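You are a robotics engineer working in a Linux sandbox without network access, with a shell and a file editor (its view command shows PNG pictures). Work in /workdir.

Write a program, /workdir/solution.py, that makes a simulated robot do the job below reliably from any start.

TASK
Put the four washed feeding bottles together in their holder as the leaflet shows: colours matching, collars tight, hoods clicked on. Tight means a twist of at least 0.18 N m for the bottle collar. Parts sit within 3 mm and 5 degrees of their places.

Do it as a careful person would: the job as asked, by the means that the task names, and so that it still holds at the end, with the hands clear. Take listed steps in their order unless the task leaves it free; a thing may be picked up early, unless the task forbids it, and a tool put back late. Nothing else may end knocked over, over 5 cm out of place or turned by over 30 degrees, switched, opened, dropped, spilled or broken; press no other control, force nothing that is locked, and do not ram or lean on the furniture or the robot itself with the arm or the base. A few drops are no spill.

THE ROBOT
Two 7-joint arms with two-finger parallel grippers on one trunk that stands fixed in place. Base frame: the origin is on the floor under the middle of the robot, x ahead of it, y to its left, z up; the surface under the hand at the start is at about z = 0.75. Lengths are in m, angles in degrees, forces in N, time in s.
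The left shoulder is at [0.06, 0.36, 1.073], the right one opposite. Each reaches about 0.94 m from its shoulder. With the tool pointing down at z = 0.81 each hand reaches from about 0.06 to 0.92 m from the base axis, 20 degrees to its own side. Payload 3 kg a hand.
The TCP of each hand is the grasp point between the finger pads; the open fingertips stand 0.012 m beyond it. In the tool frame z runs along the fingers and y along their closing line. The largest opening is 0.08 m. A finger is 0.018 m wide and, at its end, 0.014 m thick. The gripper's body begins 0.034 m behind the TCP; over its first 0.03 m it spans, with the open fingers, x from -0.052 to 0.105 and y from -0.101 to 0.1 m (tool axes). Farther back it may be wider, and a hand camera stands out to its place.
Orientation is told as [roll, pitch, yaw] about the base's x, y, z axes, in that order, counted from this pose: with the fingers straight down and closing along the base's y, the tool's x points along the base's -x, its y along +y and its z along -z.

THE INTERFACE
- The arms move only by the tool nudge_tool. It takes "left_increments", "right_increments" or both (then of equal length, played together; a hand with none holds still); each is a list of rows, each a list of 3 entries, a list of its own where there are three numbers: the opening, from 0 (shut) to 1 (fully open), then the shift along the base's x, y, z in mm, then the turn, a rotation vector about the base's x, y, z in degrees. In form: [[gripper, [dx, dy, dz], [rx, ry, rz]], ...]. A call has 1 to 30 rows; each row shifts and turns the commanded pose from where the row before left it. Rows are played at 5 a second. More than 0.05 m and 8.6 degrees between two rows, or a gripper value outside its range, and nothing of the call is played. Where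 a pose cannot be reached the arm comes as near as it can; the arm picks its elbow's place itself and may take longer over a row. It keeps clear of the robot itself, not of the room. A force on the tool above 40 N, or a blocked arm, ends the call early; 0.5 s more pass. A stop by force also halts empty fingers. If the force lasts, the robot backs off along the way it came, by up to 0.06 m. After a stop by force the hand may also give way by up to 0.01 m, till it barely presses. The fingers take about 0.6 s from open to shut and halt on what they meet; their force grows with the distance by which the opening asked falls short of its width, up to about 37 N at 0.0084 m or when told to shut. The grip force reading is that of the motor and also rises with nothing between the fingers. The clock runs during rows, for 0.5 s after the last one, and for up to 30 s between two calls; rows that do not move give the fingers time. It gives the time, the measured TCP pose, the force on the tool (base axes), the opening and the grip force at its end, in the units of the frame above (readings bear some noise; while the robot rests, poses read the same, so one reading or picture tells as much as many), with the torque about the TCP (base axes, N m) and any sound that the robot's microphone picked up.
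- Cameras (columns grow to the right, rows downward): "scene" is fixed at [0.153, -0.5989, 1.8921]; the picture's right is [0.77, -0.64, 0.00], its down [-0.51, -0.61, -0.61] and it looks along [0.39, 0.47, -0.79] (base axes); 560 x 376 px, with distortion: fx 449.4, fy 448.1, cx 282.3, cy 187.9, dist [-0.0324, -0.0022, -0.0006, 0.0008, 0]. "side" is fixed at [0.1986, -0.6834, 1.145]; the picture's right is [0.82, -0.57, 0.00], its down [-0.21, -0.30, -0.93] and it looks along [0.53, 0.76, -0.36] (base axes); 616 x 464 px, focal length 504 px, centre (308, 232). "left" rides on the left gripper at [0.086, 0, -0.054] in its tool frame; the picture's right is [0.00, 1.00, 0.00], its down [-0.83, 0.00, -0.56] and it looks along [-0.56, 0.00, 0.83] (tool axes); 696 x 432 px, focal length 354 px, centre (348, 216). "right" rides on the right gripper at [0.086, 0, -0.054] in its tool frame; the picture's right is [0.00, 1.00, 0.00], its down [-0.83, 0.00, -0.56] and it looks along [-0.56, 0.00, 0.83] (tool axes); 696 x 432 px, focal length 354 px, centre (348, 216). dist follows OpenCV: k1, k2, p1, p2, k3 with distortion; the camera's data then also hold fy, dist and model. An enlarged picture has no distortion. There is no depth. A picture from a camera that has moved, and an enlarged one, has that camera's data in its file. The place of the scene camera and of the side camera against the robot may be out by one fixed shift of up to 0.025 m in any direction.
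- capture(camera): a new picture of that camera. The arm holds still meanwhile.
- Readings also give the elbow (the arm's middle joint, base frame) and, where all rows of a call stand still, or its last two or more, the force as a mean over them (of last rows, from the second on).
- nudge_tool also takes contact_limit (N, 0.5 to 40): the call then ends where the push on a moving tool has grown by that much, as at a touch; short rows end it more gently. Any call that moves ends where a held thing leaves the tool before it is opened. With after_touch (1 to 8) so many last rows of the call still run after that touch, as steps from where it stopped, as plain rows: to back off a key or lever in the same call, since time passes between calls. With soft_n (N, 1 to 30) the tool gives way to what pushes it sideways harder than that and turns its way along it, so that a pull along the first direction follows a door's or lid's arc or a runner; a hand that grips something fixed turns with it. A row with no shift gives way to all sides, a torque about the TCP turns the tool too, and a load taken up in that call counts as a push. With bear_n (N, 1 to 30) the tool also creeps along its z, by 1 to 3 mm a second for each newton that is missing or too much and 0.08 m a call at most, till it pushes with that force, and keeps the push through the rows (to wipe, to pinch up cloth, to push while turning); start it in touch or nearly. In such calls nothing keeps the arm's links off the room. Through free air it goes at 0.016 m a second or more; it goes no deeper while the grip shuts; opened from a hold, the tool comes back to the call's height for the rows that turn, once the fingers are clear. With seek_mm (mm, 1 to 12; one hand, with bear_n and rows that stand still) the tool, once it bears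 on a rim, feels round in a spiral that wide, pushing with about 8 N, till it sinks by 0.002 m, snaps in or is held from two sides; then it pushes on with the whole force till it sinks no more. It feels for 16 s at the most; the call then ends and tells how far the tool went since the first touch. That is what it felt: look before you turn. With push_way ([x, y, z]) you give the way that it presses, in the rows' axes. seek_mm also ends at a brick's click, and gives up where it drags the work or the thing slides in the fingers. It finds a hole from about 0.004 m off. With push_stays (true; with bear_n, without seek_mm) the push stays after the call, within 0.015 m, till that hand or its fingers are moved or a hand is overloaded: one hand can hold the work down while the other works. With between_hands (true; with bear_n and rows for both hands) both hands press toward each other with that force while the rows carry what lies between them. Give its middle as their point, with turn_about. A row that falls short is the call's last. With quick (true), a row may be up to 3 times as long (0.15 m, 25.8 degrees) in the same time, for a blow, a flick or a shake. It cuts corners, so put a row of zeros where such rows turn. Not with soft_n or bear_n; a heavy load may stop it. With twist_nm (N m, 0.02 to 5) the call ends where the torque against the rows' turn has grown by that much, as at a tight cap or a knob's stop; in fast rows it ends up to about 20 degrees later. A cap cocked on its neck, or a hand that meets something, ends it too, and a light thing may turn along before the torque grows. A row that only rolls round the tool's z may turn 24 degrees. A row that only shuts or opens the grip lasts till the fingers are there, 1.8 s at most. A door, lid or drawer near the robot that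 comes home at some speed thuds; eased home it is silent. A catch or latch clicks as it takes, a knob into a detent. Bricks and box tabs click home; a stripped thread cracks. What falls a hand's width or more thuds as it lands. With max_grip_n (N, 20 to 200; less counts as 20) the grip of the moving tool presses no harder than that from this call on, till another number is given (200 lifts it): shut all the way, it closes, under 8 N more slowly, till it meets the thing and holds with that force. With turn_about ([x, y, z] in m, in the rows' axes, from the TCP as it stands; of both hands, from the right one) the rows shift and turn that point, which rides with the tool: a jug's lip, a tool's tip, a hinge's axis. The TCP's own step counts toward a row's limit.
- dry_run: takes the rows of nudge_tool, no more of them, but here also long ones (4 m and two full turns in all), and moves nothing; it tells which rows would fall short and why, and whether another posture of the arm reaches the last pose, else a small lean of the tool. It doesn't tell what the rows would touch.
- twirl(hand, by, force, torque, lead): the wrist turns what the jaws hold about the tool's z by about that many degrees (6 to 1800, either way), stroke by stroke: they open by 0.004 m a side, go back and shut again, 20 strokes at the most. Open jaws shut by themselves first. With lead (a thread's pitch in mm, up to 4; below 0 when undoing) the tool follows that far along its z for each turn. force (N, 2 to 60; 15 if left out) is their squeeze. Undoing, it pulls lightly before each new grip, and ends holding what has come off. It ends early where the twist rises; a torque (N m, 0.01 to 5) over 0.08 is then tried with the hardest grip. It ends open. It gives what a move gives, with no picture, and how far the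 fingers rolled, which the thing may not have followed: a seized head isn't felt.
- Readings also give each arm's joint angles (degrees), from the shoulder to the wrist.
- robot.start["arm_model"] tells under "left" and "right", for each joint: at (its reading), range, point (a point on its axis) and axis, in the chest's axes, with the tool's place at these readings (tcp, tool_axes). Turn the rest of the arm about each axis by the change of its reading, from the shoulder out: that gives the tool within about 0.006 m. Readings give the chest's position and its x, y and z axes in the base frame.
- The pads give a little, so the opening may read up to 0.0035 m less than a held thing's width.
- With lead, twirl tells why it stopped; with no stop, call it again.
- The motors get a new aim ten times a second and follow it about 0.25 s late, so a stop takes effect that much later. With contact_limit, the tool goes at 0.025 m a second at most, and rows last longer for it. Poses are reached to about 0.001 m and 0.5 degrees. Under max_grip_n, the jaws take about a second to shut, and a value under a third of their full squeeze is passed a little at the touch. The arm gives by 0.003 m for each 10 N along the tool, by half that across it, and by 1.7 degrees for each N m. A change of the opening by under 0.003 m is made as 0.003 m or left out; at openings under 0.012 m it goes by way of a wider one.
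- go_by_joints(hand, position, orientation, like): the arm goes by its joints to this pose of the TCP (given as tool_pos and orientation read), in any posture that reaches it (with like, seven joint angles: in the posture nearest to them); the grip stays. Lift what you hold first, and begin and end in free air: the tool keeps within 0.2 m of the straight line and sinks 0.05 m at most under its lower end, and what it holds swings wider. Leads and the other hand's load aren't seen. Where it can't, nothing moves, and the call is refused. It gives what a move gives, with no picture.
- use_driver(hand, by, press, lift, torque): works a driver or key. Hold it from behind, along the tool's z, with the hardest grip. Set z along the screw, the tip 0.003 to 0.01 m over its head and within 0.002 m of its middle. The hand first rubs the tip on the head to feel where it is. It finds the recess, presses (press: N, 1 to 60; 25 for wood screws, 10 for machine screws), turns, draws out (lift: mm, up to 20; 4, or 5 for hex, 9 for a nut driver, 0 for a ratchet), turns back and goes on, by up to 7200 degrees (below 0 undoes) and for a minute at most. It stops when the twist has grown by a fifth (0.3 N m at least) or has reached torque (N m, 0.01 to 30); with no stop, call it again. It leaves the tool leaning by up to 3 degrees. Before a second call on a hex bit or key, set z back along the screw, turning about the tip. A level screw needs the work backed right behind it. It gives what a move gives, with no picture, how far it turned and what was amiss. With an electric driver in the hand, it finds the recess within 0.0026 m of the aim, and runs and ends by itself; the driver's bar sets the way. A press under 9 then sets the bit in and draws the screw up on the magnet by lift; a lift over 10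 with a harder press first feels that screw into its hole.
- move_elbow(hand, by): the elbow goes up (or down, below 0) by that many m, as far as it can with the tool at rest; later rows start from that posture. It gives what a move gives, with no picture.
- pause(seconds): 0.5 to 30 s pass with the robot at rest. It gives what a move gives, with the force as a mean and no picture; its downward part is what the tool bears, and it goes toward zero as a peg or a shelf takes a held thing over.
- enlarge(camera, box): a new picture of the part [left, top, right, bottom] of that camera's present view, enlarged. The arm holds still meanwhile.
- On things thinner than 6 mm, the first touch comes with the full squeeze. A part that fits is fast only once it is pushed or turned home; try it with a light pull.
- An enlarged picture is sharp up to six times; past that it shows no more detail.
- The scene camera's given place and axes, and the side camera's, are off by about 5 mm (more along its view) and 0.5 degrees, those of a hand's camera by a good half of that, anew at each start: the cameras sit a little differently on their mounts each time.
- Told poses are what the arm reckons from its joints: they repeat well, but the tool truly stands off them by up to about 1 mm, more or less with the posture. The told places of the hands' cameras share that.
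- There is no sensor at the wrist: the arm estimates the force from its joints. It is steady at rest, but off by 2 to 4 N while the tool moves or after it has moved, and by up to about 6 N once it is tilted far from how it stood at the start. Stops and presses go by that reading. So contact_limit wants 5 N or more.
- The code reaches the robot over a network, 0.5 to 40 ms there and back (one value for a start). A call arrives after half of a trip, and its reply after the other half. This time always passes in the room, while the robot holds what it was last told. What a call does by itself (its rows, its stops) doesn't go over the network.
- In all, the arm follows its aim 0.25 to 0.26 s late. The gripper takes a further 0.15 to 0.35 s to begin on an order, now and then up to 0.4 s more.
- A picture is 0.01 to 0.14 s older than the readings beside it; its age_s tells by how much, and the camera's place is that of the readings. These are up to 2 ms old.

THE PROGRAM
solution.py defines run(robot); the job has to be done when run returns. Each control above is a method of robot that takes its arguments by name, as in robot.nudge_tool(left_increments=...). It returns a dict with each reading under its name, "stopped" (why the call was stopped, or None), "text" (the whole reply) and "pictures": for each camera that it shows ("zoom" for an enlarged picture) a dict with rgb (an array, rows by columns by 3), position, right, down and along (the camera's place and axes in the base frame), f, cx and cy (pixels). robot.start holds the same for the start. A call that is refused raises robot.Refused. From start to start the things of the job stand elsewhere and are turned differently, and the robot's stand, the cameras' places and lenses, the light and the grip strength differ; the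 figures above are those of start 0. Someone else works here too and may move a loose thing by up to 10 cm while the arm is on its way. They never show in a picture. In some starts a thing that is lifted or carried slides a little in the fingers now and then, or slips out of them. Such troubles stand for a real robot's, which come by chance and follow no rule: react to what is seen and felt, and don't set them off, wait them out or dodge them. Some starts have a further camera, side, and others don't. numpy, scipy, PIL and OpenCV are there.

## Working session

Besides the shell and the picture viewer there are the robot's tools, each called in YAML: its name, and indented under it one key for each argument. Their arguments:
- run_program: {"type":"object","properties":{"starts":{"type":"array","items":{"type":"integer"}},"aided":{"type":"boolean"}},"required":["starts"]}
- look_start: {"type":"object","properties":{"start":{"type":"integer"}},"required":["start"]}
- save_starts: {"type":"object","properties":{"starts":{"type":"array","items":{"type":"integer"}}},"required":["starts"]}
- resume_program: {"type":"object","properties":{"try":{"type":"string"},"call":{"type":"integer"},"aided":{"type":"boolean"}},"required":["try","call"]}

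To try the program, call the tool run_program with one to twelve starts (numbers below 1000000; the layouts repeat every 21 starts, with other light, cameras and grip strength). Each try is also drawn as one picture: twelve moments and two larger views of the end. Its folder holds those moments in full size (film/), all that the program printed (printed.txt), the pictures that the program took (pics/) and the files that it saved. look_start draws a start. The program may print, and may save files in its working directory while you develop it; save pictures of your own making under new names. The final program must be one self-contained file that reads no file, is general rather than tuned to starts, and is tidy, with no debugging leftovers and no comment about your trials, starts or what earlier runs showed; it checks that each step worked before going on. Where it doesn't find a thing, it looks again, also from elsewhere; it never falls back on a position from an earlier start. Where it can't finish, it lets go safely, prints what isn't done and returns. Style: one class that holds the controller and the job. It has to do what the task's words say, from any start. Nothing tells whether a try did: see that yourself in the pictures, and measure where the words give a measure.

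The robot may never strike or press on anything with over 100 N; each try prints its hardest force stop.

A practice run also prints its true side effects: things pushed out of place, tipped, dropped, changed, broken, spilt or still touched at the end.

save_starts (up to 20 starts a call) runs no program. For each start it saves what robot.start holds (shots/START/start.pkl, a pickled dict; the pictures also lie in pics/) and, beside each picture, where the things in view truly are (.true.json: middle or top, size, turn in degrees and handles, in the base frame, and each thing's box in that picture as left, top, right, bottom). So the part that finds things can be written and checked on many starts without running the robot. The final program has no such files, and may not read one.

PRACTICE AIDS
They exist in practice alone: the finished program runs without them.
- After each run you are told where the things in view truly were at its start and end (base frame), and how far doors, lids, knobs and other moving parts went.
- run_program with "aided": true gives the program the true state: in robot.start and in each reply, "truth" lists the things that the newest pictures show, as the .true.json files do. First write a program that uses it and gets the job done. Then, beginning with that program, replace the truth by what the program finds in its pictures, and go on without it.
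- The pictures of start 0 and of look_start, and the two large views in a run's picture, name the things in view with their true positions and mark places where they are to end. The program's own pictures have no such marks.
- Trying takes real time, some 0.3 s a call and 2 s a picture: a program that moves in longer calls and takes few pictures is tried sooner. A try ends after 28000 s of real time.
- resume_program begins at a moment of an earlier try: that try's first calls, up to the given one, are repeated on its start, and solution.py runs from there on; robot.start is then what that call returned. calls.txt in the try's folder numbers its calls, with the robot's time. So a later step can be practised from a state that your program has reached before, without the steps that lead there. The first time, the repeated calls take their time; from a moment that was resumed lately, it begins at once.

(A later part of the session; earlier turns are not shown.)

```bash
cd /workdir && cat src/c_planning.py
```

```text
STEPS = ('bottle', 'tube', 'teat', 'collar', 'hood')
SEATS = {'bottle': 0, 'tube': .046, 'teat': .115, 'collar': .101, 'hood': .1145}     # heights above the ring's foot
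THREAD = .0055                              # how far a collar goes down its thread
HOVER = .07                                 # height over a grip from which the hand looks at it
COLLAR_GRIP = .1215                         # TCP height above the ring's foot at which the palm clears the teat
SIDE_POSTURE = np.radians([8, 40, 1, 109, -139, 66, -16])       # of an arm that holds a bottle from the side


def make_grip(low, first, last, width, ask):
    """A way to take a part, in mm: how low on its axis the pads may go, the stretch that they bear on, the width
    there and the opening to ask for."""
    return Record(low=low * MM, stretch=np.arange(first, last) * MM, width=width * MM, ask=ask * MM,
                  clear=(width + 12) * MM)


GRIPS = {'ring': [make_grip(5, 0, 24, 58.6, 0)], 'bottle': [make_grip(74, 10, 87, 50, 0), make_grip(24, 10, 87, 50, 0)],
         'tube': [make_grip(71, 69, 81, 15, 0), make_grip(28, 0, 60, 8, 0), make_grip(0, 0, 60, 8, 0)],
         'teat': [make_grip(4.6, 3, 17, 25, 21.5)],
         'collar': [make_grip(2.5, 0, 13, 49.2, 0)], 'hood': [make_grip(8, 0, 27, 48.6, 46.5)]}


def holds_of(kind):
    """The ways in which a part may sit between the pads: its base point and axis in the tool frame."""
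    holds = []
    for grip in GRIPS[kind]:
        for slant in np.radians(np.arange(-135, 136, 15)):
            a = np.array([np.sin(slant), 0, -np.cos(slant)])
            p = -a * (grip.low + MM * (12 * abs(a[2]) + 9 * abs(a[0])))
            holds.append(Record(kind=kind, grip=grip, a=a, p=p, tips=False))
            if kind in ('collar', 'hood') and -.8 < a[2] < -.6:      # by the pads' corners, for a part at arm's length
                holds.append(Record(kind=kind, grip=grip, a=a, p=p + 6.5 * MM * unit(UP - a[2] * a), tips=True))
    return holds


HOLDS = {kind: holds_of(kind) for kind in GRIPS}


def hand_balls(opening, hold=None):
    """The hand and what it holds as balls in the tool frame: rows of x, y, z and radius. The pads come first."""
    half = opening / MM / 2
    balls = [(x, s * (half + y), z, 0) for z in (12, 3, -6) for x in (-9, 0, 9) for y in (0, 14) for s in (1, -1)]
    balls += [(x, s * (half + y), z, 0) for y, z in ((4, -15), (18, -15), (4, -25), (22, -25), (26, -33))
              for x in (-10, 0, 10) for s in (1, -1)]
    for y in np.linspace(-94, 94, 14):
        side = np.interp(abs(y), [60, 94], [22, 16])
        balls += [(x, y, -42, 8) for x in np.linspace(-side, side, 4)]
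        balls += [(x, y, z, 8) for x in np.linspace(-side, side, 2 + (abs(y) > 90)) for z in (-58, -75, -92)]
    balls += [(-40, y, z, 12) for y in (-6, 6) for z in (-53, -68, -82)]
    balls += [(91, y, -60, 17) for y in (-6, 6)] + [(74, 0, -69, 8), (58, 0, -77, 8), (42, 0, -86, 8)]
    balls += [(x, y, -125, 28) for x in (-10, 10) for y in (-62, 62)] + [(0, 0, z, 45) for z in (-140, -170, -200, -230)]
    balls = np.array(balls) * MM
    if hold:
        shape = SHAPES[hold.kind]
        heights = np.linspace(0, shape.height, 2 + int(shape.height / shape.radius))
        balls = np.vstack([balls, np.c_[hold.p + np.outer(heights, hold.a), np.full(len(heights), shape.radius)]])
    return balls


def wrist_balls():
    """Balls in the tool frame round all places where the wrist may be."""
    return np.c_[.12 * heading(np.radians(np.arange(0, 360, 30))) - .207 * UP, np.full(12, .055)]


def placed(balls, p, R):
    """The centres of the balls for rows of tool poses."""
    return p[:, None] + balls[:, :3] @ R.swapaxes(1, 2)


def clearance(centres, radii, things, lifts=(0,)):
    """For rows of balls, raised by each of the lifts: their least distance from the things, up to 3 cm."""
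    gap = np.full(len(centres), .03)
    for thing in things:
        near = np.nonzero(gap_to(thing, centres) - radii < .03)
        for lift in lifts:
            np.minimum.at(gap, near[0], gap_to(thing, centres[near] + lift * UP) - radii[near[1]])
    return gap


def headroom(centres, radii, floor):
    """For rows of balls: their least height over the table and the mats."""
    return np.min(centres[..., 2] - radii - floor_under(floor, centres), 1)


def tool_poses(hold, goal, R, floor):
    """Tool poses all round the goal that put the hold onto it, the first nearest to R, with the fingertips kept
    off the table; and how far each was raised for that."""
    R = turn(np.outer(np.radians(np.arange(0, 360, 15)), goal.a)) @ least_turn(R @ hold.a, goal.a) @ R
    p = goal.p - R @ hold.p
    tips = np.vstack([hand_balls(opening)[:12] for opening in (hold.grip.clear, hold.grip.width)])
    raised = np.maximum(2 * MM - headroom(placed(tips, p, R), 0, floor), 0)
    return p + np.outer(raised, UP), R, raised


def pad_contact(grip, part, p, R):
    """For rows of tool poses: along what length the pads would bear on the part."""
    line = (part.p + np.outer(grip.stretch, part.a) - p[:, None]) @ R
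    return MM * np.sum((np.abs(line[..., 0]) < 8.5 * MM) & (np.abs(line[..., 2] - 3 * MM) < 8.5 * MM), 1)


def strain(arm, p, R, things, seed=None):
    """For rows of tool poses: a cost that grows near the arm's limits, infinite where the arm can't come down
    to the pose or its wrist meets something."""
    q, reached = inverse(arm, np.vstack([p, p + .12 * UP]), np.vstack([R, R]), seed)
    centres, radii = forearm_balls(arm, q[:len(p)])
    free = (clearance(centres, radii, things) > 5 * MM) & (np.min(centres[..., 2] - radii, 1) > MAT + 5 * MM)
    room = np.degrees(np.minimum(q - arm.limits[:, 0] - np.radians([0, 0, 0, 23, 0, 0, 0]), arm.limits[:, 1] - q)).min(1)
    folded = np.maximum(.3 - np.min([stretch(arm, p + lift * UP, R) for lift in (0, .1, .2)], 0), 0)
    return np.where(free & reached.reshape(2, -1).all(0), 8 / room.reshape(2, -1).min(0) + (folded / .02) ** 2, np.inf)


def rate(arm, p, R, opening, things, own, floor, seed=None):
    """For rows of tool poses that the hand comes straight down to: their cost, infinite where it can't be done.
    The own things are those that it works on, and may come closer to."""
    balls, cost, lifts = hand_balls(opening), np.full(len(p), np.inf), (0, .01, .022, .036, .052, .07)
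    centres, radii = placed(balls, p, R), balls[:, 3]
    gap = np.minimum(clearance(centres, radii, things, lifts), clearance(centres, radii, own, lifts) + 6 * MM)
    gap = np.minimum(gap, 4 * headroom(centres, radii, floor))
    free = gap > 2.5 * MM
    if free.any():
        cost[free] = 10 * MM / gap[free] + strain(arm, p[free], R[free], things + own, seed)
    return cost


def screened(goal, p, R, things):
    """For rows of tool poses: what share of the goal the camera misses while the hand hovers over the pose."""
    eyes = (p + HOVER * UP + R @ CAMERA)[:, None]
    ways = goal.p + np.outer([.1, .5, .9], goal.a * SHAPES[goal.kind].height) - eyes
    lines = eyes[:, None] + ways[:, :, None] * np.linspace(.05, .9, 14)[:, None]
    blocked = clearance(lines.reshape(-1, 14, 3), np.zeros(14), things).reshape(-1, 3) < 3 * MM
    return np.mean(blocked | (np.sum(unit(ways) * (R @ SIGHT)[:, None], 2) < np.cos(np.radians(29))), 1)


def approaches(arm, holds, goal, things, own, floor, R=DOWNWARD):
    """For each hold: the tool poses all round the goal, and their costs."""
    p, R, raised = (np.array(column) for column in zip(*[tool_poses(hold, goal, R, floor) for hold in holds]))
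    tilt, cost = tilt_of(-R[..., 2]), np.full(raised.shape, np.inf)
    fair = (tilt < 78) & (np.linalg.norm(p - arm.point[1], axis=2) < 1)
    for grip in GRIPS[goal.kind]:
        rows = fair & np.array([hold.grip is grip for hold in holds])[:, None]
        rows[rows] = (raised[rows] == 0) | (pad_contact(grip, goal, p[rows], R[rows]) > 4.5 * MM)
        if rows.any():
            cost[rows] = rate(arm, p[rows], R[rows], grip.clear, things, own, floor)
    rows = cost < np.inf
    cost[rows] += 5 * screened(goal, p[rows], R[rows], things) ** 2
    crossing = np.maximum(-arm.side * p[..., 1] - .1, 0)
    return p, R, cost + (tilt / 40) ** 2 + raised / (3 * MM) + crossing / .1


def side_poses(stack, angles):
    """Poses of the hand that holds a bottle from the side, coming along these headings (degrees)."""
    R = tool_axes(angles + 180, 87)
    return at_height(stack[1 if len(stack) > 1 else 0].p[:2] - 4 * MM * R[:, :2, 2], stack[0].p[2] + .052), R


def stance(arms, stacks, colour, things, floor):
    """How one hand best holds a bottle from the side while the other turns its collar: the cost, that hand and
    its heading."""
    row = stacks[COLOURS[0]][0].p - stacks[COLOURS[-1]][0].p
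    angles = np.degrees(np.arctan2(-row[0], row[1])) + np.array([0., -3, 3, -6, 6])
    side, own, best = side_poses(stacks[colour], angles), sum(stacks.values(), []), (np.inf, None, None)
    top = np.tile(stacks[colour][0].p + COLLAR_GRIP * UP, (2 * len(angles), 1)), tool_axes(np.r_[angles + 192, angles + 168])
    for hand in SIDE:
        steady, turning = arms[hand], arms[OTHER[hand]]
        cost = strain(turning, *top, []).reshape(2, -1).max(0)
        if cost.min() < np.inf:
            cost += rate(steady, *side, .066, things, own, floor, SIDE_POSTURE)
        if cost.min() < np.inf:
            below, radii = forearm_balls(steady, inverse(steady, *side, SIDE_POSTURE)[0])
            above = forearm_balls(turning, inverse(turning, *top)[0][:len(angles)])[0]
            gap = np.min(np.linalg.norm(below[:, None] - above[:, :, None], axis=3) - radii - radii[:, None], (1, 2))
            cost += (.015 / np.maximum(gap, MM)) ** 2
        if cost.min() < best[0]:
            best = cost.min(), hand, angles[cost.argmin()]
    return best


def plate_outline(rings):
    """Points round the edge of the holder's plate."""
    plate, angle = holder_base(rings), np.linspace(0, 2 * np.pi, 24, endpoint=False)
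    circle = .04 * np.c_[np.cos(angle), np.sin(angle), 0 * angle]
    return plate.p + np.vstack([circle + [0, y, 0] for y in np.linspace(-.113, .113, 9)]) @ plate.axes


def stack_up(ring, kinds):
    """A ring with these parts in their places."""
    return [ring] + [make_part(kind, TINTS.get(kind, ring.colour), ring.p + SEATS[kind] * UP) for kind in kinds]


def holder_shift(arms, rings, loose, fixtures, floor):
    """The least slide and turn of the holder after which both hands can work on every bottle, or None."""
    centre, moves = np.mean([ring.p for ring in rings], 0), []
    for shift in at_height(grid((0, 0), 4, 1).reshape(-1, 2) / 100, 0):
        moves += [(shift, twist * UP) for twist in np.radians(np.arange(-20, 21, 4)) if np.linalg.norm(shift) < .042]
    moves.sort(key=lambda move: np.hypot(np.linalg.norm(move[0]), .12 * move[1][2]))
    rim, order, best = plate_outline(rings), list(COLOURS), (np.inf, None)
    room = min(8 * MM, clearance(rim[None], np.zeros(len(rim)), loose + fixtures)[0] - MM)
    for shift, twist in moves:
        path = np.array([centre + s * shift + (rim - centre) @ turn(s * twist).T for s in (.5, 1)])
        if (clearance(path, np.zeros(len(rim)), loose + fixtures).min() < room
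                or np.sum(floor_under(floor, path[1]) > TABLE) > np.sum(floor_under(floor, rim) > TABLE)):
            continue
        stacks = {ring.colour: stack_up(make_part('ring', ring.colour, ring.p), ('bottle', 'teat')) for ring in rings}
        shift_parts(sum(stacks.values(), []), shift, twist, centre)
        worst = 0
        for colour in order:
            worst = max(worst, stance(arms, stacks, colour, fixtures, floor)[0])
            if worst >= best[0]:
                order.sort(key=lambda other: other != colour)
                break
        else:
            best = worst, (shift, twist)
            if worst < 2.2:
                break
    return best[1]


def free_spots(floor, things, near, radius):
    """Places of bare table with room for a thing of this radius, the nearest to a point first."""
    room = ndimage.distance_transform_edt(floor.bare)[::10, ::10] * 2 * MM
    points = at_height(floor.xy[::10, ::10][room > radius + .015], TABLE)
    points = points[clearance(points[:, None] + .02 * UP, np.array([radius]), things) > .025]
    spots = []
    for point in points[np.argsort(np.linalg.norm(points - near, axis=1))]:
        if len(spots) < 14 and all(np.linalg.norm(point - spot) > .05 for spot in spots):
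            spots.append(point)
    return spots


def resting(part, spot, tilt, angle):
    """The part as it would rest on the table with its middle over the spot, its top tilted toward a heading."""
    a = heading(np.float64(angle)) * np.sin(np.radians(tilt)) + UP * np.cos(np.radians(tilt))
    base = spot - a * [1, 1, 0] * SHAPES[part.kind].height / 2 + UP * depth_below(part.kind, a)
    return make_part(part.kind, part.colour, base, a)
```

```bash
cd /workdir && sed -n 1,400p src/d_job.py
```

```text
PARK = np.array([.35, .39, 1.15])           # where the left hand waits, the right one opposite
# Camera places of the survey, counted from the holder's middle: ahead, to the hand's side, tool yaw and pitch.
TOUR = [(-.14, .16, 0, 22), (-.14, .38, 0, 22), (.03, .28, 90, 22), (.19, .38, 180, 30), (.17, .14, 180, 30)]
STILL = [0, 0, 0], [0, 0, 0]
SETBACKS = 12                               # so many things may go wrong before the job is given up


class BottleAssembly:
    """Puts the feeding bottles together. A step that fails raises RuntimeError; the table is then surveyed anew."""

    def __init__(self, robot):
        self.robot, self.state = robot, robot.start
        self.arms = {hand: make_arm(robot.start, hand) for hand in SIDE}
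        self.lenses = {hand: Record(gain=np.ones(3), shift=np.zeros(3), twist=np.zeros(3)) for hand in SIDE}
        self.asked = {hand: robot.start[hand + '_gripper_width'] for hand in SIDE}
        self.held = dict.fromkeys(SIDE)     # a part with its place in the tool frame
        self.level = set()                  # hands in the posture for holding a bottle from the side
        self.mounted = {colour: [] for colour in COLOURS}
        self.screwed, self.tight = set(), set()
        self.stacks, self.loose, self.fixtures, self.blocks, self.floor = {}, [], [], [], None
        self.holes, self.failed, self.heard, self.tours = [], [], '', 0

    # ---- moving

    def call(self, control, **arguments):
        self.state = getattr(self.robot, control)(**arguments)
        self.heard += str(self.state.get('heard') or '')
        return self.state['stopped']

    def pose(self, hand):
        R = Rotation.from_euler('xyz', self.state[hand + '_orientation'], degrees=True).as_matrix() @ DOWNWARD
        return np.array(self.state[hand + '_tool_pos']), R

    def rows(self, hand, steps):
        opening = float(np.clip(self.asked[hand] / .08, 0, 1))
        return {hand + '_increments': [[opening, [*map(float, shift)], [*map(float, twist)]] for shift, twist in steps]}

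    def play(self, hand, steps, **options):
        """Play steps of a shift (mm) and a turn (degrees); gives the reason if they were stopped."""
        for first in range(0, len(steps), 30):
            stopped = self.call('nudge_tool', **self.rows(hand, steps[first:first + 30]), **options)
            if stopped:
                return stopped

    def steps(self, hand, poses, length, angle=8):
        """Steps of at most this length and angle that lead the hand from pose to pose, with a halt at each."""
        steps = []
        for start, end in zip([self.pose(hand), *poses], poses):
            p, R = glide(self.arms[hand], start, end, 100)
            count = 99 * max(np.linalg.norm(p[1:] - p[:-1], axis=1).max() / length, angle_between(R[1:], R[:-1]).max() / angle)
            p, R = glide(self.arms[hand], start, end, int(count) + 2)
            steps += [*zip(np.diff(p, axis=0) / MM, np.degrees(rotvec(R[1:] @ R[:-1].swapaxes(1, 2)))), STILL]
        return steps

    def reaches(self, hand, poses):
        return 'every row is in reach' in self.robot.dry_run(**self.rows(hand, self.steps(hand, poses, .2, 30)))['text']

    def move(self, hand, *poses, length=.04, **options):
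        """Go straight from pose to pose; tells whether the last was reached without touching anything."""
        for _ in range(3):
            stopped = self.play(hand, self.steps(hand, poses, length), **options)
            if not (stopped and 'left the tool' in stopped and self.held[hand]):
                break
            self.check_held(hand, self.look(hand))
            poses = poses[-1:] if len(poses) == 1 else self.route(hand, *poses[-1])
        if stopped and not options:
            raise RuntimeError(f'the {hand} hand was {stopped}')
        return not stopped

    def settle(self, hand, p, R):
        """Take out what is left between a pose and the hand, unless the arm can't get there."""
        self.move(hand, (p, R))
        now = self.pose(hand)
        if np.linalg.norm(now[0] - p) > 3 * MM or angle_between(now[1], R) > 2:
            self.failed.append((hand, p, R))
            raise RuntimeError(f'the {hand} hand does not reach {p.round(3)}')

    def route(self, hand, p, R):
        """Poses that lead up, across and down to a pose, as low as things allow."""
        start, hold = self.pose(hand), self.held[hand]
        balls = np.vstack([hand_balls(hold.grip.width if hold else self.asked[hand], hold), wrist_balls()])
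        for height in [*np.arange(min(start[0][2], p[2]), 1.14, .02), 1.05]:
            corners = [(at_height(place[:2], max(place[2], height)), axes) for place, axes in (start, (p, R))]
            centres = placed(balls, *glide(self.arms[hand], *corners, 40))
            if clearance(centres, balls[:, 3], self.things()).min() > .02 and centres[..., 2].min() > MAT + .03:
                break
        return corners + [(p, R)]

    def travel(self, hand, p, R):
        self.move(hand, *self.route(hand, p, R))
        self.settle(hand, p, R)

    def rise(self, hand, by):
        p, R = self.pose(hand)
        self.move(hand, (p + by * UP, R), length=.02)

    def grip(self, hand, opening):
        """Ask for an opening and wait for it; gives the width that the fingers have then."""
        self.asked[hand] = opening
        self.play(hand, [STILL] * 3)
        return self.state[hand + '_gripper_width']

    def change_posture(self, hand, p, R, seed=None):
        joints = np.degrees(inverse(self.arms[hand], p[None], R[None], seed)[0][0])
        orientation = Rotation.from_matrix(R @ DOWNWARD).as_euler('xyz', degrees=True)
        if self.call('go_by_joints', hand=hand, position=p.tolist(), orientation=orientation.tolist(), like=joints.tolist()):
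            raise RuntimeError(f'the {hand} arm was {self.state["stopped"]}')

    def line_up(self, hand, p, R):
        """Go high over a pose, in a posture from which the arm comes down to it; tells whether that worked."""
        arm, tops = self.arms[hand], at_height(np.tile(p[:2], (4, 1)), np.linspace(1.08, p[2] + .12, 4)[:, None])
        route = self.route(hand, at_height(p[:2], p[2] + .2), R)
        if self.reaches(hand, route):
            self.move(hand, *route)
            posture = np.radians(self.state[hand + '_joint angles']) + np.eye(7)[0] * arm.side * bearing(arm, p)
            now, best = (strain(arm, p[None], R[None], self.things(), seed)[0] for seed in (posture, None))
            if now <= best + 1 and self.reaches(hand, [(p, R)]):
                return True
        else:
            self.rise(hand, max(1.08 - self.pose(hand)[0][2], 0))
        self.change_posture(hand, tops[inverse(arm, tops, np.tile(R, (4, 1, 1)))[1].argmax()], R)
        return self.reaches(hand, [(p, R)])

    def twisted(self, hand):
        """Whether the upper arm has rolled so far that the elbow may swing out."""
        return abs(self.state[hand + '_joint angles'][2]) > 35

    def park(self, hand):
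        """Take the hand out of the way, with the arm in its plain posture."""
        p, R, now = PARK * [1, SIDE[hand], 1], tool_axes(0), self.pose(hand)
        high = at_height(now[0][:2], max(now[0][2], 1.07))
        self.asked[hand] = .08 if not self.held[hand] else self.asked[hand]
        if hand in self.level or self.twisted(hand):
            self.move(hand, (high, now[1]), (high - .06 * now[1][:, 2] * [1, 1, 0] * (hand in self.level), now[1]))
            self.change_posture(hand, p, R)
            self.level.discard(hand)
        elif np.linalg.norm(now[0] - p) > .01:
            self.move(hand, (high, now[1]), (p, R))

    def give_turn(self, hand):
        """Leave the table to this hand."""
        self.park(OTHER[hand])
        if hand in self.level or self.twisted(hand):
            self.park(hand)

    # ---- seeing

    def look(self, hand):
        self.play(hand, [STILL])
        picture = self.robot.capture(camera=hand)['pictures'][hand]
        return make_view(picture, self.lenses[hand], self.pose(hand), self.state[hand + '_gripper_width'])

    def view_from(self, hand, eye, yaw, pitch):
        """Take a picture with the camera at this place, or as near to it as the arm reaches."""
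        arm, R = self.arms[hand], tool_axes(yaw, pitch)
        places = eye - R @ CAMERA - np.outer(np.arange(0, .3, .02), heading(bearing(arm, eye)))
        reached = inverse(arm, places, np.tile(R, (len(places), 1, 1)))[1]
        self.move(hand, (places[reached.argmax()], R))
        return self.look(hand)

    def rings(self):
        return [stack[0] for stack in self.stacks.values()]

    def centre(self):
        return np.mean([ring.p for ring in self.rings()], 0)

    def things(self):
        return self.loose + self.fixtures + sum(self.stacks.values(), []) + ([holder_base(self.rings())] if self.stacks else [])

    def locate_holder(self, views):
        """Find the rings, or the bottles that stand in them; tells whether that worked."""
        masks, area = [view.clear for view in views], (self.centre(), .25) if self.stacks else ((.65, .03), (.3, .4))
        row = row_of_rings([search('bottle' if self.mounted[colour] else 'ring', colour, views, masks, *area) for colour in COLOURS])
        if row is not None:
            self.stacks = {colour: stack_up(make_part('ring', colour, foot), self.mounted[colour])
                           for colour, foot in zip(COLOURS, row)}
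        return row is not None

    def find_holder(self):
        views = []
        self.park('right')
        self.park('left')
        for x, y in (.5, .05), (.6, -.05), (.6, .2), (.42, 0):
            views.append(self.view_from('left', np.array([x, y, 1.2]), 0, 12))
            self.calibrate(views)
            if self.locate_holder(views):
                return
        raise RuntimeError('the holder is not to be seen')

    def calibrate(self, views):
        """Set the colour balance and the rough place of the camera that took these views."""
        views[0].lens.gain, views[0].lens.shift = balance(views), pad_shift(views)
        for view in views:
            develop(view)

    def tour(self):
        """Pictures of the table from both hands, each time from somewhat different places."""
        views, random = [], np.random.default_rng(self.tours)
        for hand in sorted(SIDE, key=lambda hand: -self.pose(hand)[0][0]):
            self.give_turn(hand)
            self.rise(hand, max(1.05 - self.pose(hand)[0][2], 0))
            for ahead, aside, yaw, pitch in TOUR:
                eye = at_height(self.centre()[:2] + [ahead, aside * SIDE[hand]], 1.12)
                eye += random.uniform([-.05, -.06, 0], [.02, .07, .08]) * (self.tours > 0)
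                views.append(self.view_from(hand, eye, -SIDE[hand] * yaw, pitch))
            if not self.tours:
                self.calibrate(views[-len(TOUR):])
        self.tours += 1
        return views

    def wanted(self):
        """Kind and colour of each part that is neither mounted nor known to lie on the table."""
        wanted = [(kind, TINTS.get(kind, colour)) for kind in ('bottle', 'collar', 'hood', 'teat', 'tube')
                  for colour in COLOURS if kind not in self.mounted[colour]]
        for part in self.loose:
            wanted.remove((part.kind, part.colour))
        return wanted

    def locate_parts(self, views, kinds, thorough):
        """Search the table and the tops of the bottles for wanted parts. Of rival sightings the clearest counts."""
        known, wanted, found = self.things(), self.wanted(), []
        masks = [unexplained(view, known) for view in views]
        for kind, colour in sorted({pair for pair in wanted if pair[0] in kinds}):
            tilts = TILTS[kind] if thorough or kind == 'tube' else [0]
            found += search(kind, colour, views, masks, self.centre() + [.02, 0, 0], (.32, .57), tilts,
                            wanted.count((kind, colour)) + 1, known)
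            perches = [self.seat(kind, place).p for place in self.places_for(kind, colour) if self.tours > 1]
            perches += [at_height(block.p[:2], BLOCK_TOP - .06) for block in self.blocks if kind == 'tube']
            found += search_perched(kind, colour, views, [view.clear for view in views], perches)
        found = [part for part in found if part.score > .45]
        for part in found:
            fit([[part]], views, known, 4 * MM, (9, 9, 9, 20, 20, 20))
        for part in sorted(found, key=lambda part: -part.quality * part.score * (1 if part.a[2] > .9 else .7)):
            if (part.kind, part.colour) in self.wanted() and not any(overlap(part, other) for other in self.loose):
                if part.quality < .5:
                    refine(part, views, self.things(), 4 * MM, (9, 9, 9, 20, 20, 20))
                if part.quality > (.27 if thorough or part.score > .8 else .38):
                    self.loose.append(part)

    def locate_fixtures(self, views):
        """The leaflet, the drying blocks, and bounds for the hands on both sides of the table."""
        centre = self.centre()
        walls = [make_box(centre + [0, side * .72, .5], np.eye(3), (1, .1, .5)) for side in (1, -1)]
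        self.fixtures = [find_leaflet(views, centre), *walls]
        self.holes += find_holes(views, [unexplained(view, self.things()) for view in views], centre, (.3, .5))
        standing = [part.p[:2] for part in self.loose if part.kind == 'tube' and part.a[2] > .95]
        self.blocks = row_of_blocks(self.holes + standing)
        self.fixtures += self.blocks

    def survey(self):
        """Look over the whole table and work out where everything is."""
        def holder_shows():
            parts = sum(self.stacks.values(), [])
            fit([parts], views, self.things(), 8 * MM, (9, 9, .02, .02, .02, 4), lenses=lenses)
            return max(part.quality for part in parts) > .3

        if not self.stacks:
            self.find_holder()
        views, lenses = self.tour(), list(self.lenses.values())
        if not (holder_shows() or self.locate_holder(views) and holder_shows()):
            self.stacks = {}
            raise RuntimeError('the holder is not where it was')
        self.loose = [part for part in self.loose if showing(part, views, self.things()) > .5]
        fit([[part] for part in self.loose], views, self.things(), 0, (3, 3, 1, 2, 2, 2), lenses=lenses)
        self.loose = [part for part in self.loose if part.quality > .35]
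        for kinds, thorough in (['bottle'], False), (STEPS, False), (STEPS, True):
            self.locate_fixtures(views)
            self.locate_parts(views, kinds, thorough)
            fit([[part] for part in self.loose + self.rings()], views, self.things(), 0, (3, 3, 1, 2, 2, 2), lenses=lenses)
        self.locate_fixtures(views)
        self.floor = map_floor(views, [unexplained(view, self.things()) for view in views], self.centre())
        self.square_rings()
        for part in self.loose:
            for colour in self.places_for(part.kind, part.colour):
                if self.sits_right(part, colour) and part.kind != 'hood':
                    self.count_in(part, colour)

    def square_rings(self):
        """Set the rings upright on the plate again, in one evenly spaced row."""
        centre, way = self.centre(), unit((self.rings()[-1].p - self.rings()[0].p) * [1, 1, 0])
        for k, ring in enumerate(self.rings()):
            ring.p, ring.a = at_height((centre + (k - 1.5) * RING_PITCH * way)[:2], PLATE), UP

    def follow_holder(self, views, reach, around=()):
        """Fit the holder as a whole, with what stands in it; tells whether it shows there."""
        parts, trials = sum(self.stacks.values(), []), []
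        for coarse, doubt in (0, 1), (reach, 9):
            trial = [make_part(part.kind, part.colour, part.p, part.a) for part in parts]
            fit([trial], views, [*self.loose, *self.fixtures, *around], coarse, (doubt, doubt, .02, .02, .02, doubt / 2))
            trials.append((sum(part.quality for part in trial) * (1 if coarse else 1.1), trial))
        for part, fitted in zip(parts, max(trials, key=lambda trial: trial[0])[1]):
            vars(part).update(vars(fitted))
        return max(part.quality for part in parts) > .3

    def follow_stack(self, colour, view, around=()):
        """Fit the holder, then one bottle in its ring with all that is mounted on it."""
        if not self.follow_holder([view], 3 * MM, around):
            raise RuntimeError('the holder is not where it was')
        ring, *parts = self.stacks[colour]
        if parts:
            fit([parts], [view], self.things() + list(around), 0, (2, 2, .02, .02, .02, .02))
        return (parts or [ring])[0].p

    def check_held(self, hand, view):
        """Measure how the part sits in the hand; gives it in the base frame."""
        (p, R), hold = view.tool, self.held[hand]
        part = fit_held(hold, view)
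        unfelt = self.state[hand + '_grasp_force'] < 2 and part.quality < .45
        if abs(view.opening - hold.grip.width) > 5.5 * MM or unfelt:
            self.held[hand] = None
            raise RuntimeError(f'the {hold.kind} is not in the {hand} hand')
        if part.quality > .25:
            hold.p, hold.a = (part.p - p) @ R, part.a @ R
        return make_part(hold.kind, hold.colour, p + R @ hold.p, R @ hold.a)

    # ---- planning

    def options(self, hand, holds, goal, R=DOWNWARD):
        """Tool poses at which the holds meet the goal, and their costs."""
        own = [goal] + [part for stack in self.stacks.values() for part in stack
                        if np.linalg.norm((stack[0].p - goal.p)[:2]) < .02]
        others = [thing for thing in self.things() if all(thing is not part for part in own)]
        p, R, cost = approaches(self.arms[hand], holds, goal, others, own, self.floor, R)
        for failed_hand, place, axes in self.failed:
            near = np.linalg.norm((p - place)[..., :2], axis=2) < .02
            cost += 4 * (failed_hand == hand) * near * (np.sum(R * axes, (2, 3)) > 1 + 2 * np.cos(np.radians(40)))
        return p, R, cost

    def hold_costs(self, goal):
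        """For each hand and each way to hold the part: what it costs to be at the goal."""
        return np.array([self.options(hand, HOLDS[goal.kind], goal)[2].min(1) for hand in SIDE])

    def seat(self, kind, colour):
        """The part as it is to be let go on a bottle or in its ring."""
        foot = self.stacks[colour][kind != 'bottle'].p
        return make_part(kind, TINTS.get(kind, colour), at_height(foot[:2], PLATE + SEATS[kind] + THREAD * (kind == 'collar')))

    def places_for(self, kind, colour):
        """The colours of the places that are ready for such a part."""
        return [place for place in COLOURS if len(self.mounted[place]) == STEPS.index(kind) and TINTS.get(kind, place) == colour]

    def sits_right(self, part, colour):
        return np.linalg.norm(part.p - self.seat(part.kind, colour).p) < 4 * MM and tilt_of(part.a) < 6

    def count_in(self, part, colour):
        """Note that a loose part has become mounted."""
        self.loose = [other for other in self.loose if other is not part]
        self.stacks[colour].append(self.seat(part.kind, colour))
        self.mounted[colour].append(part.kind)

    def resting_place(self, part, first, last=0., avoid=()):
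        """A place on the table that the part can be moved to and on from: the cost of both moves, the part as it
        rests there, and the hold costs of the first move. first and last are those where it is and has to go."""
        things = [thing for thing in self.things() if thing is not part] + list(avoid)
        shape, best = SHAPES[part.kind], (np.inf, None, None)
        for spot in free_spots(self.floor, things, np.array([.5, self.centre()[1], TABLE]), np.hypot(shape.radius, shape.height / 2)):
            toward = bearing(self.arms['left' if spot[1] > self.centre()[1] - .05 else 'right'], spot) + np.pi
            rests = [(LYING[part.kind], toward + angle) for angle in (0, .9, -.9)]
            for tilt, angle in rests if part.kind == 'tube' else [(0, 0)] + rests * int(part.a[2] < .5):
                rest = resting(part, spot, tilt, angle)
                there = self.hold_costs(rest)
                total = np.min(first + there) + np.min(there + last) + 2 * (tilt > 0)
                if total < best[0]:
                    best = total, rest, first + there
            if best[0] < np.min(first) + 10:
                break
        return best

    # ---- handling

    def hover(self, hand, hold, goal, lift, look):
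        """Bring the hand over the best pose for the goal, look, and follow until it is there; gives that pose.
        look takes a view and gives the goal as it is then known."""
        for attempt in range(4):
            now = self.pose(hand)
            p, R, cost = (column[0] for column in self.options(hand, [hold], goal, now[1]))
            cost += angle_between(R, now[1]) / 200 + .7 * attempt * (np.arange(len(R)) > 0)
            for best in np.argsort(cost)[:np.sum(cost < np.inf)]:
                if attempt and angle_between(R[best], now[1]) < 6 and np.linalg.norm(p[best] + lift * UP - now[0]) < .012:
                    return p[best], R[best]
                plain = tilt_of(-R[best][:, 2]) < 20 or attempt and angle_between(R[best], now[1]) < 10
                if (plain and self.reaches(hand, self.route(hand, p[best] + lift * UP, R[best]) + [(p[best], R[best])])
                        or self.line_up(hand, p[best], R[best])):
                    break
                self.failed.append((hand, p[best], R[best]))
            else:
                self.failed.append((hand, *now))
                raise RuntimeError(f'the {hand} hand has no room at the {goal.colour} {goal.kind}')
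            self.travel(hand, p[best] + lift * UP, R[best])
            goal = look(self.look(hand))
        raise RuntimeError(f'the {goal.colour} {goal.kind} does not keep its place')

    def descend(self, hand, p, R):
        """Go down gently to a pose; gives how far above it the hand touched something."""
        self.move(hand, (p, R), length=3 * MM, contact_limit=7)
        return self.pose(hand)[0][2] - p[2]

    def close_on(self, hand, hold, part):
        """Look closely at a part, come down on it and grip it."""
        def look(view):
```

```bash
cd /workdir && sed -n 400,760p src/d_job.py
```

```text
        def look(view):
            refine(part, [view], self.things(), 5 * MM, (6, 6, .7, 5, 5, 5))
            if part.quality < .25:
                self.failed.append((hand, *view.tool))
                raise RuntimeError(f'the {part.colour} {part.kind} is not where it was')
            return part

        self.give_turn(hand)
        self.asked[hand] = .08
        p, R = self.hover(hand, hold, part, HOVER, look)
        self.asked[hand] = hold.grip.clear
        self.move(hand, (p + HOVER * UP, R))
        self.move(hand, (p + .03 * UP, R), length=.01, contact_limit=8)
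        self.settle(hand, p + .03 * UP, R)
        if self.descend(hand, p, R) > 2.5 * MM or abs(self.grip(hand, hold.grip.ask) - hold.grip.width) > 5.5 * MM:
            self.failed.append((hand, p, R))
            self.let_go(hand, hold.grip.clear)
            raise RuntimeError(f'the {hand} hand missed the {part.colour} {part.kind}')

    def let_go(self, hand, opening):
        self.held[hand] = None
        self.grip(hand, opening)
        self.rise(hand, HOVER)
        self.grip(hand, .08)

    def take(self, part, costs):
        """Pick a part up by the cheapest hand and hold; gives that hand."""
        row, column = np.unravel_index(costs.argmin(), costs.shape)
        hand, hold = list(SIDE)[row], HOLDS[part.kind][column]
        self.close_on(hand, hold, part)
        p, R = self.pose(hand)
        a = unit(part.a @ R * [1, 0, 1])
        self.held[hand] = Record(kind=part.kind, colour=part.colour, grip=hold.grip, a=a, p=(part.p - p) @ R * [1, 0, 1],
                                 origin=(p, R))
        self.loose = [other for other in self.loose if other is not part]
        self.rise(hand, HOVER)
        self.check_held(hand, self.look(hand))
        return hand

    def set_down(self, hand, rest):
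        """Put the held part on the table."""
        def look(view):
            self.check_held(hand, view)
            return rest

        grip = self.held[hand].grip
        p, R = self.hover(hand, self.held[hand], rest, .03, look)
        self.settle(hand, p + .02 * UP, R)
        self.descend(hand, p, R)
        self.loose.append(rest)
        self.let_go(hand, grip.clear)

    def insert(self, hand, colour):
        """Put the held part in its place on a bottle or in its ring, and check that it sits there."""
        def look(view):
            self.follow_stack(colour, view, [self.check_held(hand, view)])
            return self.seat(kind, colour)

        kind, grip = self.held[hand].kind, self.held[hand].grip
        top = max(part.p[2] + SHAPES[part.kind].height for part in self.stacks[colour])
        lift = top - self.seat(kind, colour).p[2] + .015
        for _ in range(3):
            p, R = self.hover(hand, self.held[hand], self.seat(kind, colour), lift, look)
            for _ in range(2):
                self.settle(hand, p + (lift - .008) * UP, R)
            if self.lower_in(hand, p, R):
                break
            self.rise(hand, p[2] + lift - self.pose(hand)[0][2])
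        else:
            self.failed.append((hand, p, R))
            raise RuntimeError(f'the {kind} does not go onto the {colour} place')
        clicked = kind != 'hood' or self.press_home(hand)
        part = self.seat(kind, colour)
        self.loose.append(part)
        self.let_go(hand, grip.clear)
        self.check_seated(hand, part, colour)
        if not clicked:
            raise RuntimeError(f'the {colour} hood did not click')
        self.count_in(part, colour)

    def lower_in(self, hand, p, R):
        """Lower the held part into its place; tells whether it may be let go."""
        hold = self.held[hand]
        if hold.kind == 'teat':             # a squeezed teat is too narrow for the tube's knob, so the grip is eased
            if self.descend(hand, p + .011 * UP, R) > 3 * MM:
                return False
            self.held[hand] = None
            self.grip(hand, hold.grip.width + MM)
            self.descend(hand, p, R)
            return True
        if 4 * MM < self.descend(hand, p, R) < .025 and hold.kind != 'tube':
            self.play(hand, [STILL] * 5, bear_n=8, seek_mm=3, push_way=[0, 0, -1])
        return self.pose(hand)[0][2] - p[2] < 4 * MM

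    def check_seated(self, hand, part, colour):
        view = self.look(hand)
        self.follow_stack(colour, view)
        refine(part, [view], self.things(), 3 * MM, (2, 2, 2, 4, 4, 4))
        if part.quality < .2 or not self.sits_right(part, colour):
            raise RuntimeError(f'the {part.kind} does not sit right on the {colour} place')

    def press_home(self, hand):
        """Push the held hood down till it clicks; tells whether it did."""
        self.heard = ''
        self.grip(hand, 0)
        for force in 22, 26, 30:
            if 'snap' not in self.heard:
                self.play(hand, [STILL] * 10, bear_n=force, push_way=[0, 0, -1])
        self.play(hand, [STILL] * 8, bear_n=1, push_way=[0, 0, -1])
        return 'snap' in self.heard

    def mount(self, kind):
        """Bring the easiest part of this kind to its place, or else one to where it can be taken better."""
        weak = [np.inf if hold.tips else 0 for hold in HOLDS[kind]]
        seats = [(colour, self.hold_costs(self.seat(kind, colour)) + weak) for colour in COLOURS if kind not in self.mounted[colour]]
        parts = [(part, self.hold_costs(part)) for part in self.loose if part.kind == kind]
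        plans = [[(np.min(first + last), np.min(first), part, colour, first, last)
                  for (part, first), (colour, last) in zip(parts, order)] for order in permutations(seats)
                 if all(part.colour == TINTS.get(kind, colour) for (part, _), (colour, _) in zip(parts, order))]
        if not parts:
            raise RuntimeError(f'a {kind} is not to be seen')
        plan = min(plans, key=lambda plan: sum(min(job[0], 30) for job in plan))
        cost, _, part, colour, first, last = min(plan, key=lambda job: job[:2])
        if first.min() == np.inf:
            return self.make_way(part)
        detour = self.resting_place(part, first, last) if cost > 10 else (np.inf,)
        if cost < detour[0]:
            self.insert(self.take(part, first + last), colour)
        else:
            self.shift(part, *detour)

    def make_way(self, part):
        """Move another part away that keeps the hands from this one."""
        loose, others = self.loose, [other for other in self.loose if other is not part]
        others.sort(key=lambda other: np.linalg.norm(other.p - part.p))
        try:
            for other in [None] + others:       # put the others back one by one, until the way is shut
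                self.loose = [part] + others[:1 + [id(thing) for thing in others].index(id(other))] if other else [part]
                if self.hold_costs(part).min() == np.inf:
                    break
        finally:
            self.loose = loose
        if not other:
            raise RuntimeError(f'the {part.colour} {part.kind} is out of reach')
        self.shift(other, *self.resting_place(other, self.hold_costs(other), avoid=[make_box(part.p, np.eye(3), (.35, .2, .1))]))

    def shift(self, part, cost, rest, costs):
        """Move a part to a resting place on the table."""
        if cost == np.inf:
            raise RuntimeError(f'there is no way to move the {part.colour} {part.kind}')
        self.set_down(self.take(part, costs), rest)

    # ---- the collars

    def make_room(self):
        """Slide the empty holder a little if both hands could not otherwise work on each bottle."""
        move = holder_shift(self.arms, self.rings(), self.loose, self.fixtures, self.floor)
        if move is None or not np.any(move):
            return
        ring, centre, (shift, twist) = self.rings()[1], self.centre(), move
        costs = self.hold_costs(ring)
        row, column = np.unravel_index(costs.argmin(), costs.shape)
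        hand, hold = list(SIDE)[row], HOLDS['ring'][column]
        self.close_on(hand, hold, ring)
        p, R = self.pose(hand)
        self.move(hand, (centre + shift + turn(twist) @ (p - centre), turn(twist) @ R), length=3 * MM, contact_limit=8)
        twist = rotvec(self.pose(hand)[1] @ R.T) * UP
        shift_parts(self.rings(), (self.pose(hand)[0] - p) * [1, 1, 0], twist, p)
        self.square_rings()
        self.let_go(hand, hold.grip.clear)
        if not self.follow_holder([self.look(hand)], 4 * MM):
            raise RuntimeError('the holder did not follow the hand')

    def over_collar(self, hand, colour, R):
        """Look at a bottle from above and put the open fingers round its collar; gives the place of the TCP."""
        self.asked[hand] = .08
        self.travel(hand, at_height(self.stacks[colour][1].p[:2], PLATE + COLLAR_GRIP + HOVER), R)
        p = at_height(self.follow_stack(colour, self.look(hand))[:2], PLATE + COLLAR_GRIP)
        self.asked[hand] = GRIPS['collar'][0].clear
        for _ in range(2):
            self.settle(hand, p + .035 * UP, R)
        if self.descend(hand, p, R) > 3 * MM:
            self.rise(hand, HOVER)
            raise RuntimeError(f'something is in the way at the {colour} collar')
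        return p

    def run_down(self, colour):
        """Screw a collar down its thread, till it goes no lower and the bottle turns with it."""
        foot, grip = self.stacks[colour][1].p, GRIPS['collar'][0]
        hand = min(SIDE, key=lambda hand: np.linalg.norm(foot - self.arms[hand].point[1]))
        R = tool_axes(np.degrees(bearing(self.arms[hand], foot) + SIDE[hand] * self.arms[hand].limits[6].mean()) + 127)
        self.give_turn(hand)
        p = self.over_collar(hand, colour, R) + MM * UP
        for stroke in range(6):
            self.move(hand, (p, R))
            self.grip(hand, 0)
            self.play(hand, [STILL] * 4, bear_n=6)
            high = self.pose(hand)[0][2]
            self.play(hand, [([0, 0, 0], [0, 0, -8.4])] * 30, bear_n=6)
            sunk, p = high - self.pose(hand)[0][2], at_height(self.pose(hand)[0][:2], p[2])
            self.play(hand, [([0, 0, 2], [0, 0, 0])])
            self.grip(hand, grip.clear)
            self.move(hand, (p, self.pose(hand)[1]))
            if stroke > 1 and sunk < 1.2 * MM:
                break
        self.let_go(hand, grip.clear)
        collar = self.stacks[colour][-1]
        collar.p = at_height(collar.p[:2], PLATE + SEATS['collar'])
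        self.screwed.add(colour)

    def clear_front(self):
        """Move the parts away that stand where a hand has to go to hold a bottle from the side."""
        plate = holder_base(self.rings())
        front = make_box(plate.p - .17 * plate.axes[0], plate.axes, (.17, .24, .1))
        for part in list(self.loose):
            if gap_to(front, part.p) < .03 and any(
                    stance(self.arms, self.stacks, colour, self.fixtures + [part], self.floor)[0] >
                    stance(self.arms, self.stacks, colour, self.fixtures, self.floor)[0] + 1
                    for colour in COLOURS if colour not in self.tight):
                self.shift(part, *self.resting_place(part, self.hold_costs(part), avoid=[front]))

    def twist(self, hand):
        """Turn the gripped collar against the other hand till both feel it tight; tells whether they did."""
        def torques():
            return np.array([self.state[hand + '_torque'][2], -self.state[OTHER[hand] + '_torque'][2]])

        before = torques()
        for step in range(1, 13):
            if self.play(hand, [([0, 0, 0], [0, 0, -1])] * 2 + [STILL] * 3):
                return False
            felt = torques() - before
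            if step >= 4 and felt.mean() > .5 and felt.min() > .35:
                return True
        return False

    def tighten(self):
        """Tighten the easiest collar that is left, with one hand holding its bottle from the side."""
        stances = {colour: stance(self.arms, self.stacks, colour, self.loose + self.fixtures, self.floor)
                   for colour in COLOURS if colour not in self.tight}
        colour = min(stances, key=lambda colour: stances[colour][0] - 2 * (stances[colour][1] in self.level))
        _, steady, angle = stances[colour]
        if steady is None:
            raise RuntimeError(f'there is no room to hold the {colour} bottle')
        hand, (p, R) = OTHER[steady], (column[0] for column in side_poses(self.stacks[colour], np.array([angle])))
        if steady not in self.level:
            self.park(hand)
            self.park(steady)
            self.level.add(steady)
            self.change_posture(steady, at_height(p[:2] - .06 * R[:2, 2], 1.07), R, SIDE_POSTURE)
        self.travel(steady, p + .14 * UP, R)
        self.follow_stack(colour, self.look(steady))
        p = side_poses(self.stacks[colour], np.array([angle]))[0][0]
        self.asked[steady] = .066
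        self.settle(steady, p + .12 * UP, R)
        self.move(steady, (p, R), length=5 * MM, contact_limit=8)
        gripped = abs(self.pose(steady)[0][2] - p[2]) < 4 * MM and abs(self.grip(steady, 0) - .05) < 5 * MM
        for _ in range(4 if gripped else 0):
            R = tool_axes(angle + 192)
            if self.pose(hand)[0][2] > PLATE + COLLAR_GRIP + .02:
                self.move(hand, (at_height(p[:2], 1.06), R))
                top = self.over_collar(hand, colour, R)
            self.move(hand, (top, R))
            self.grip(hand, 0)
            tight = self.twist(hand)
            self.grip(hand, GRIPS['collar'][0].clear)
            if tight:
                self.tight.add(colour)
                break
        self.free_hands()
        if colour not in self.tight:
            self.screwed.discard(colour)
            raise RuntimeError(f'the {colour} collar did not get tight')

    def free_hands(self):
        """Open both hands and lift them clear, the one on the collar first."""
        for hand in sorted(SIDE, key=lambda hand: hand in self.level):
            height = self.pose(hand)[0][2]
            if not self.held[hand] and height < .94:
                self.grip(hand, min(self.state[hand + '_gripper_width'] + .012, .08) if self.asked[hand] < .05 else self.asked[hand])
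                self.rise(hand, (.95 if hand in self.level else 1.06) - height)

    # ---- the job

    def left_to_do(self):
        """The steps that are not done, in the leaflet's order."""
        steps = []
        for kind in STEPS:
            steps += [(kind, colour) for colour in COLOURS if kind not in self.mounted[colour]]
            if kind == 'collar':
                steps += [('tightening', colour) for colour in COLOURS if colour not in self.tight]
        return steps

    def next_step(self):
        step = self.left_to_do()[0][0]
        unscrewed = [colour for colour in COLOURS if 'collar' in self.mounted[colour] and colour not in self.screwed]
        if step != 'tightening' or unscrewed:
            for hand in list(self.level):
                self.park(OTHER[hand])
                self.park(hand)
        if unscrewed:
            self.run_down(unscrewed[0])
        elif step == 'tightening':
            if not self.level:
                self.clear_front()
            self.tighten()
        else:
            self.mount(step)

    def put_down(self, hand):
        """Get rid of the held part, on a free place of the table or else where it was taken from."""
        (p, R), hold = self.pose(hand), self.held[hand]
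        first, holds = np.full((2, len(HOLDS[hold.kind])), np.inf), HOLDS[hold.kind]
        first[list(SIDE).index(hand), np.argmax([(other.grip is hold.grip) * (2 + other.a @ hold.a) for other in holds])] = 0
        rest = self.resting_place(make_part(hold.kind, hold.colour, p + R @ hold.p, R @ hold.a), first)[1]
        with suppress(RuntimeError):
            if rest:
                self.set_down(hand, rest)
        if self.held[hand]:
            self.line_up(hand, *hold.origin)
            self.settle(hand, hold.origin[0] + .03 * UP, hold.origin[1])
            self.descend(hand, *hold.origin)
            self.let_go(hand, hold.grip.clear)

    def let_go_safely(self):
        """Put down whatever is held, and take the hands out of the way."""
        self.free_hands()
        for hand in SIDE:
            if self.held[hand]:
                self.put_down(hand)
        for hand in sorted(SIDE, key=lambda hand: hand in self.level):
            self.park(hand)

    def run(self):
        for _ in range(SETBACKS):
            try:
                self.let_go_safely()
                self.survey()
                if self.wanted() and self.tours == 1:
                    self.survey()
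                if not any(self.mounted.values()):
                    self.make_room()
                while self.left_to_do():
                    self.next_step()
                break
            except (RuntimeError, self.robot.Refused) as trouble:
                print('Setback:', trouble)
        try:
            self.let_go_safely()
        except (RuntimeError, self.robot.Refused) as trouble:
            print('The hands could not be cleared:', trouble)
        left = ', '.join(f'{step} ({colour})' for step, colour in self.left_to_do())
        print(f'Not done: {left}' if left else 'All four bottles are put together.')


def run(robot):
    BottleAssembly(robot).run()
```

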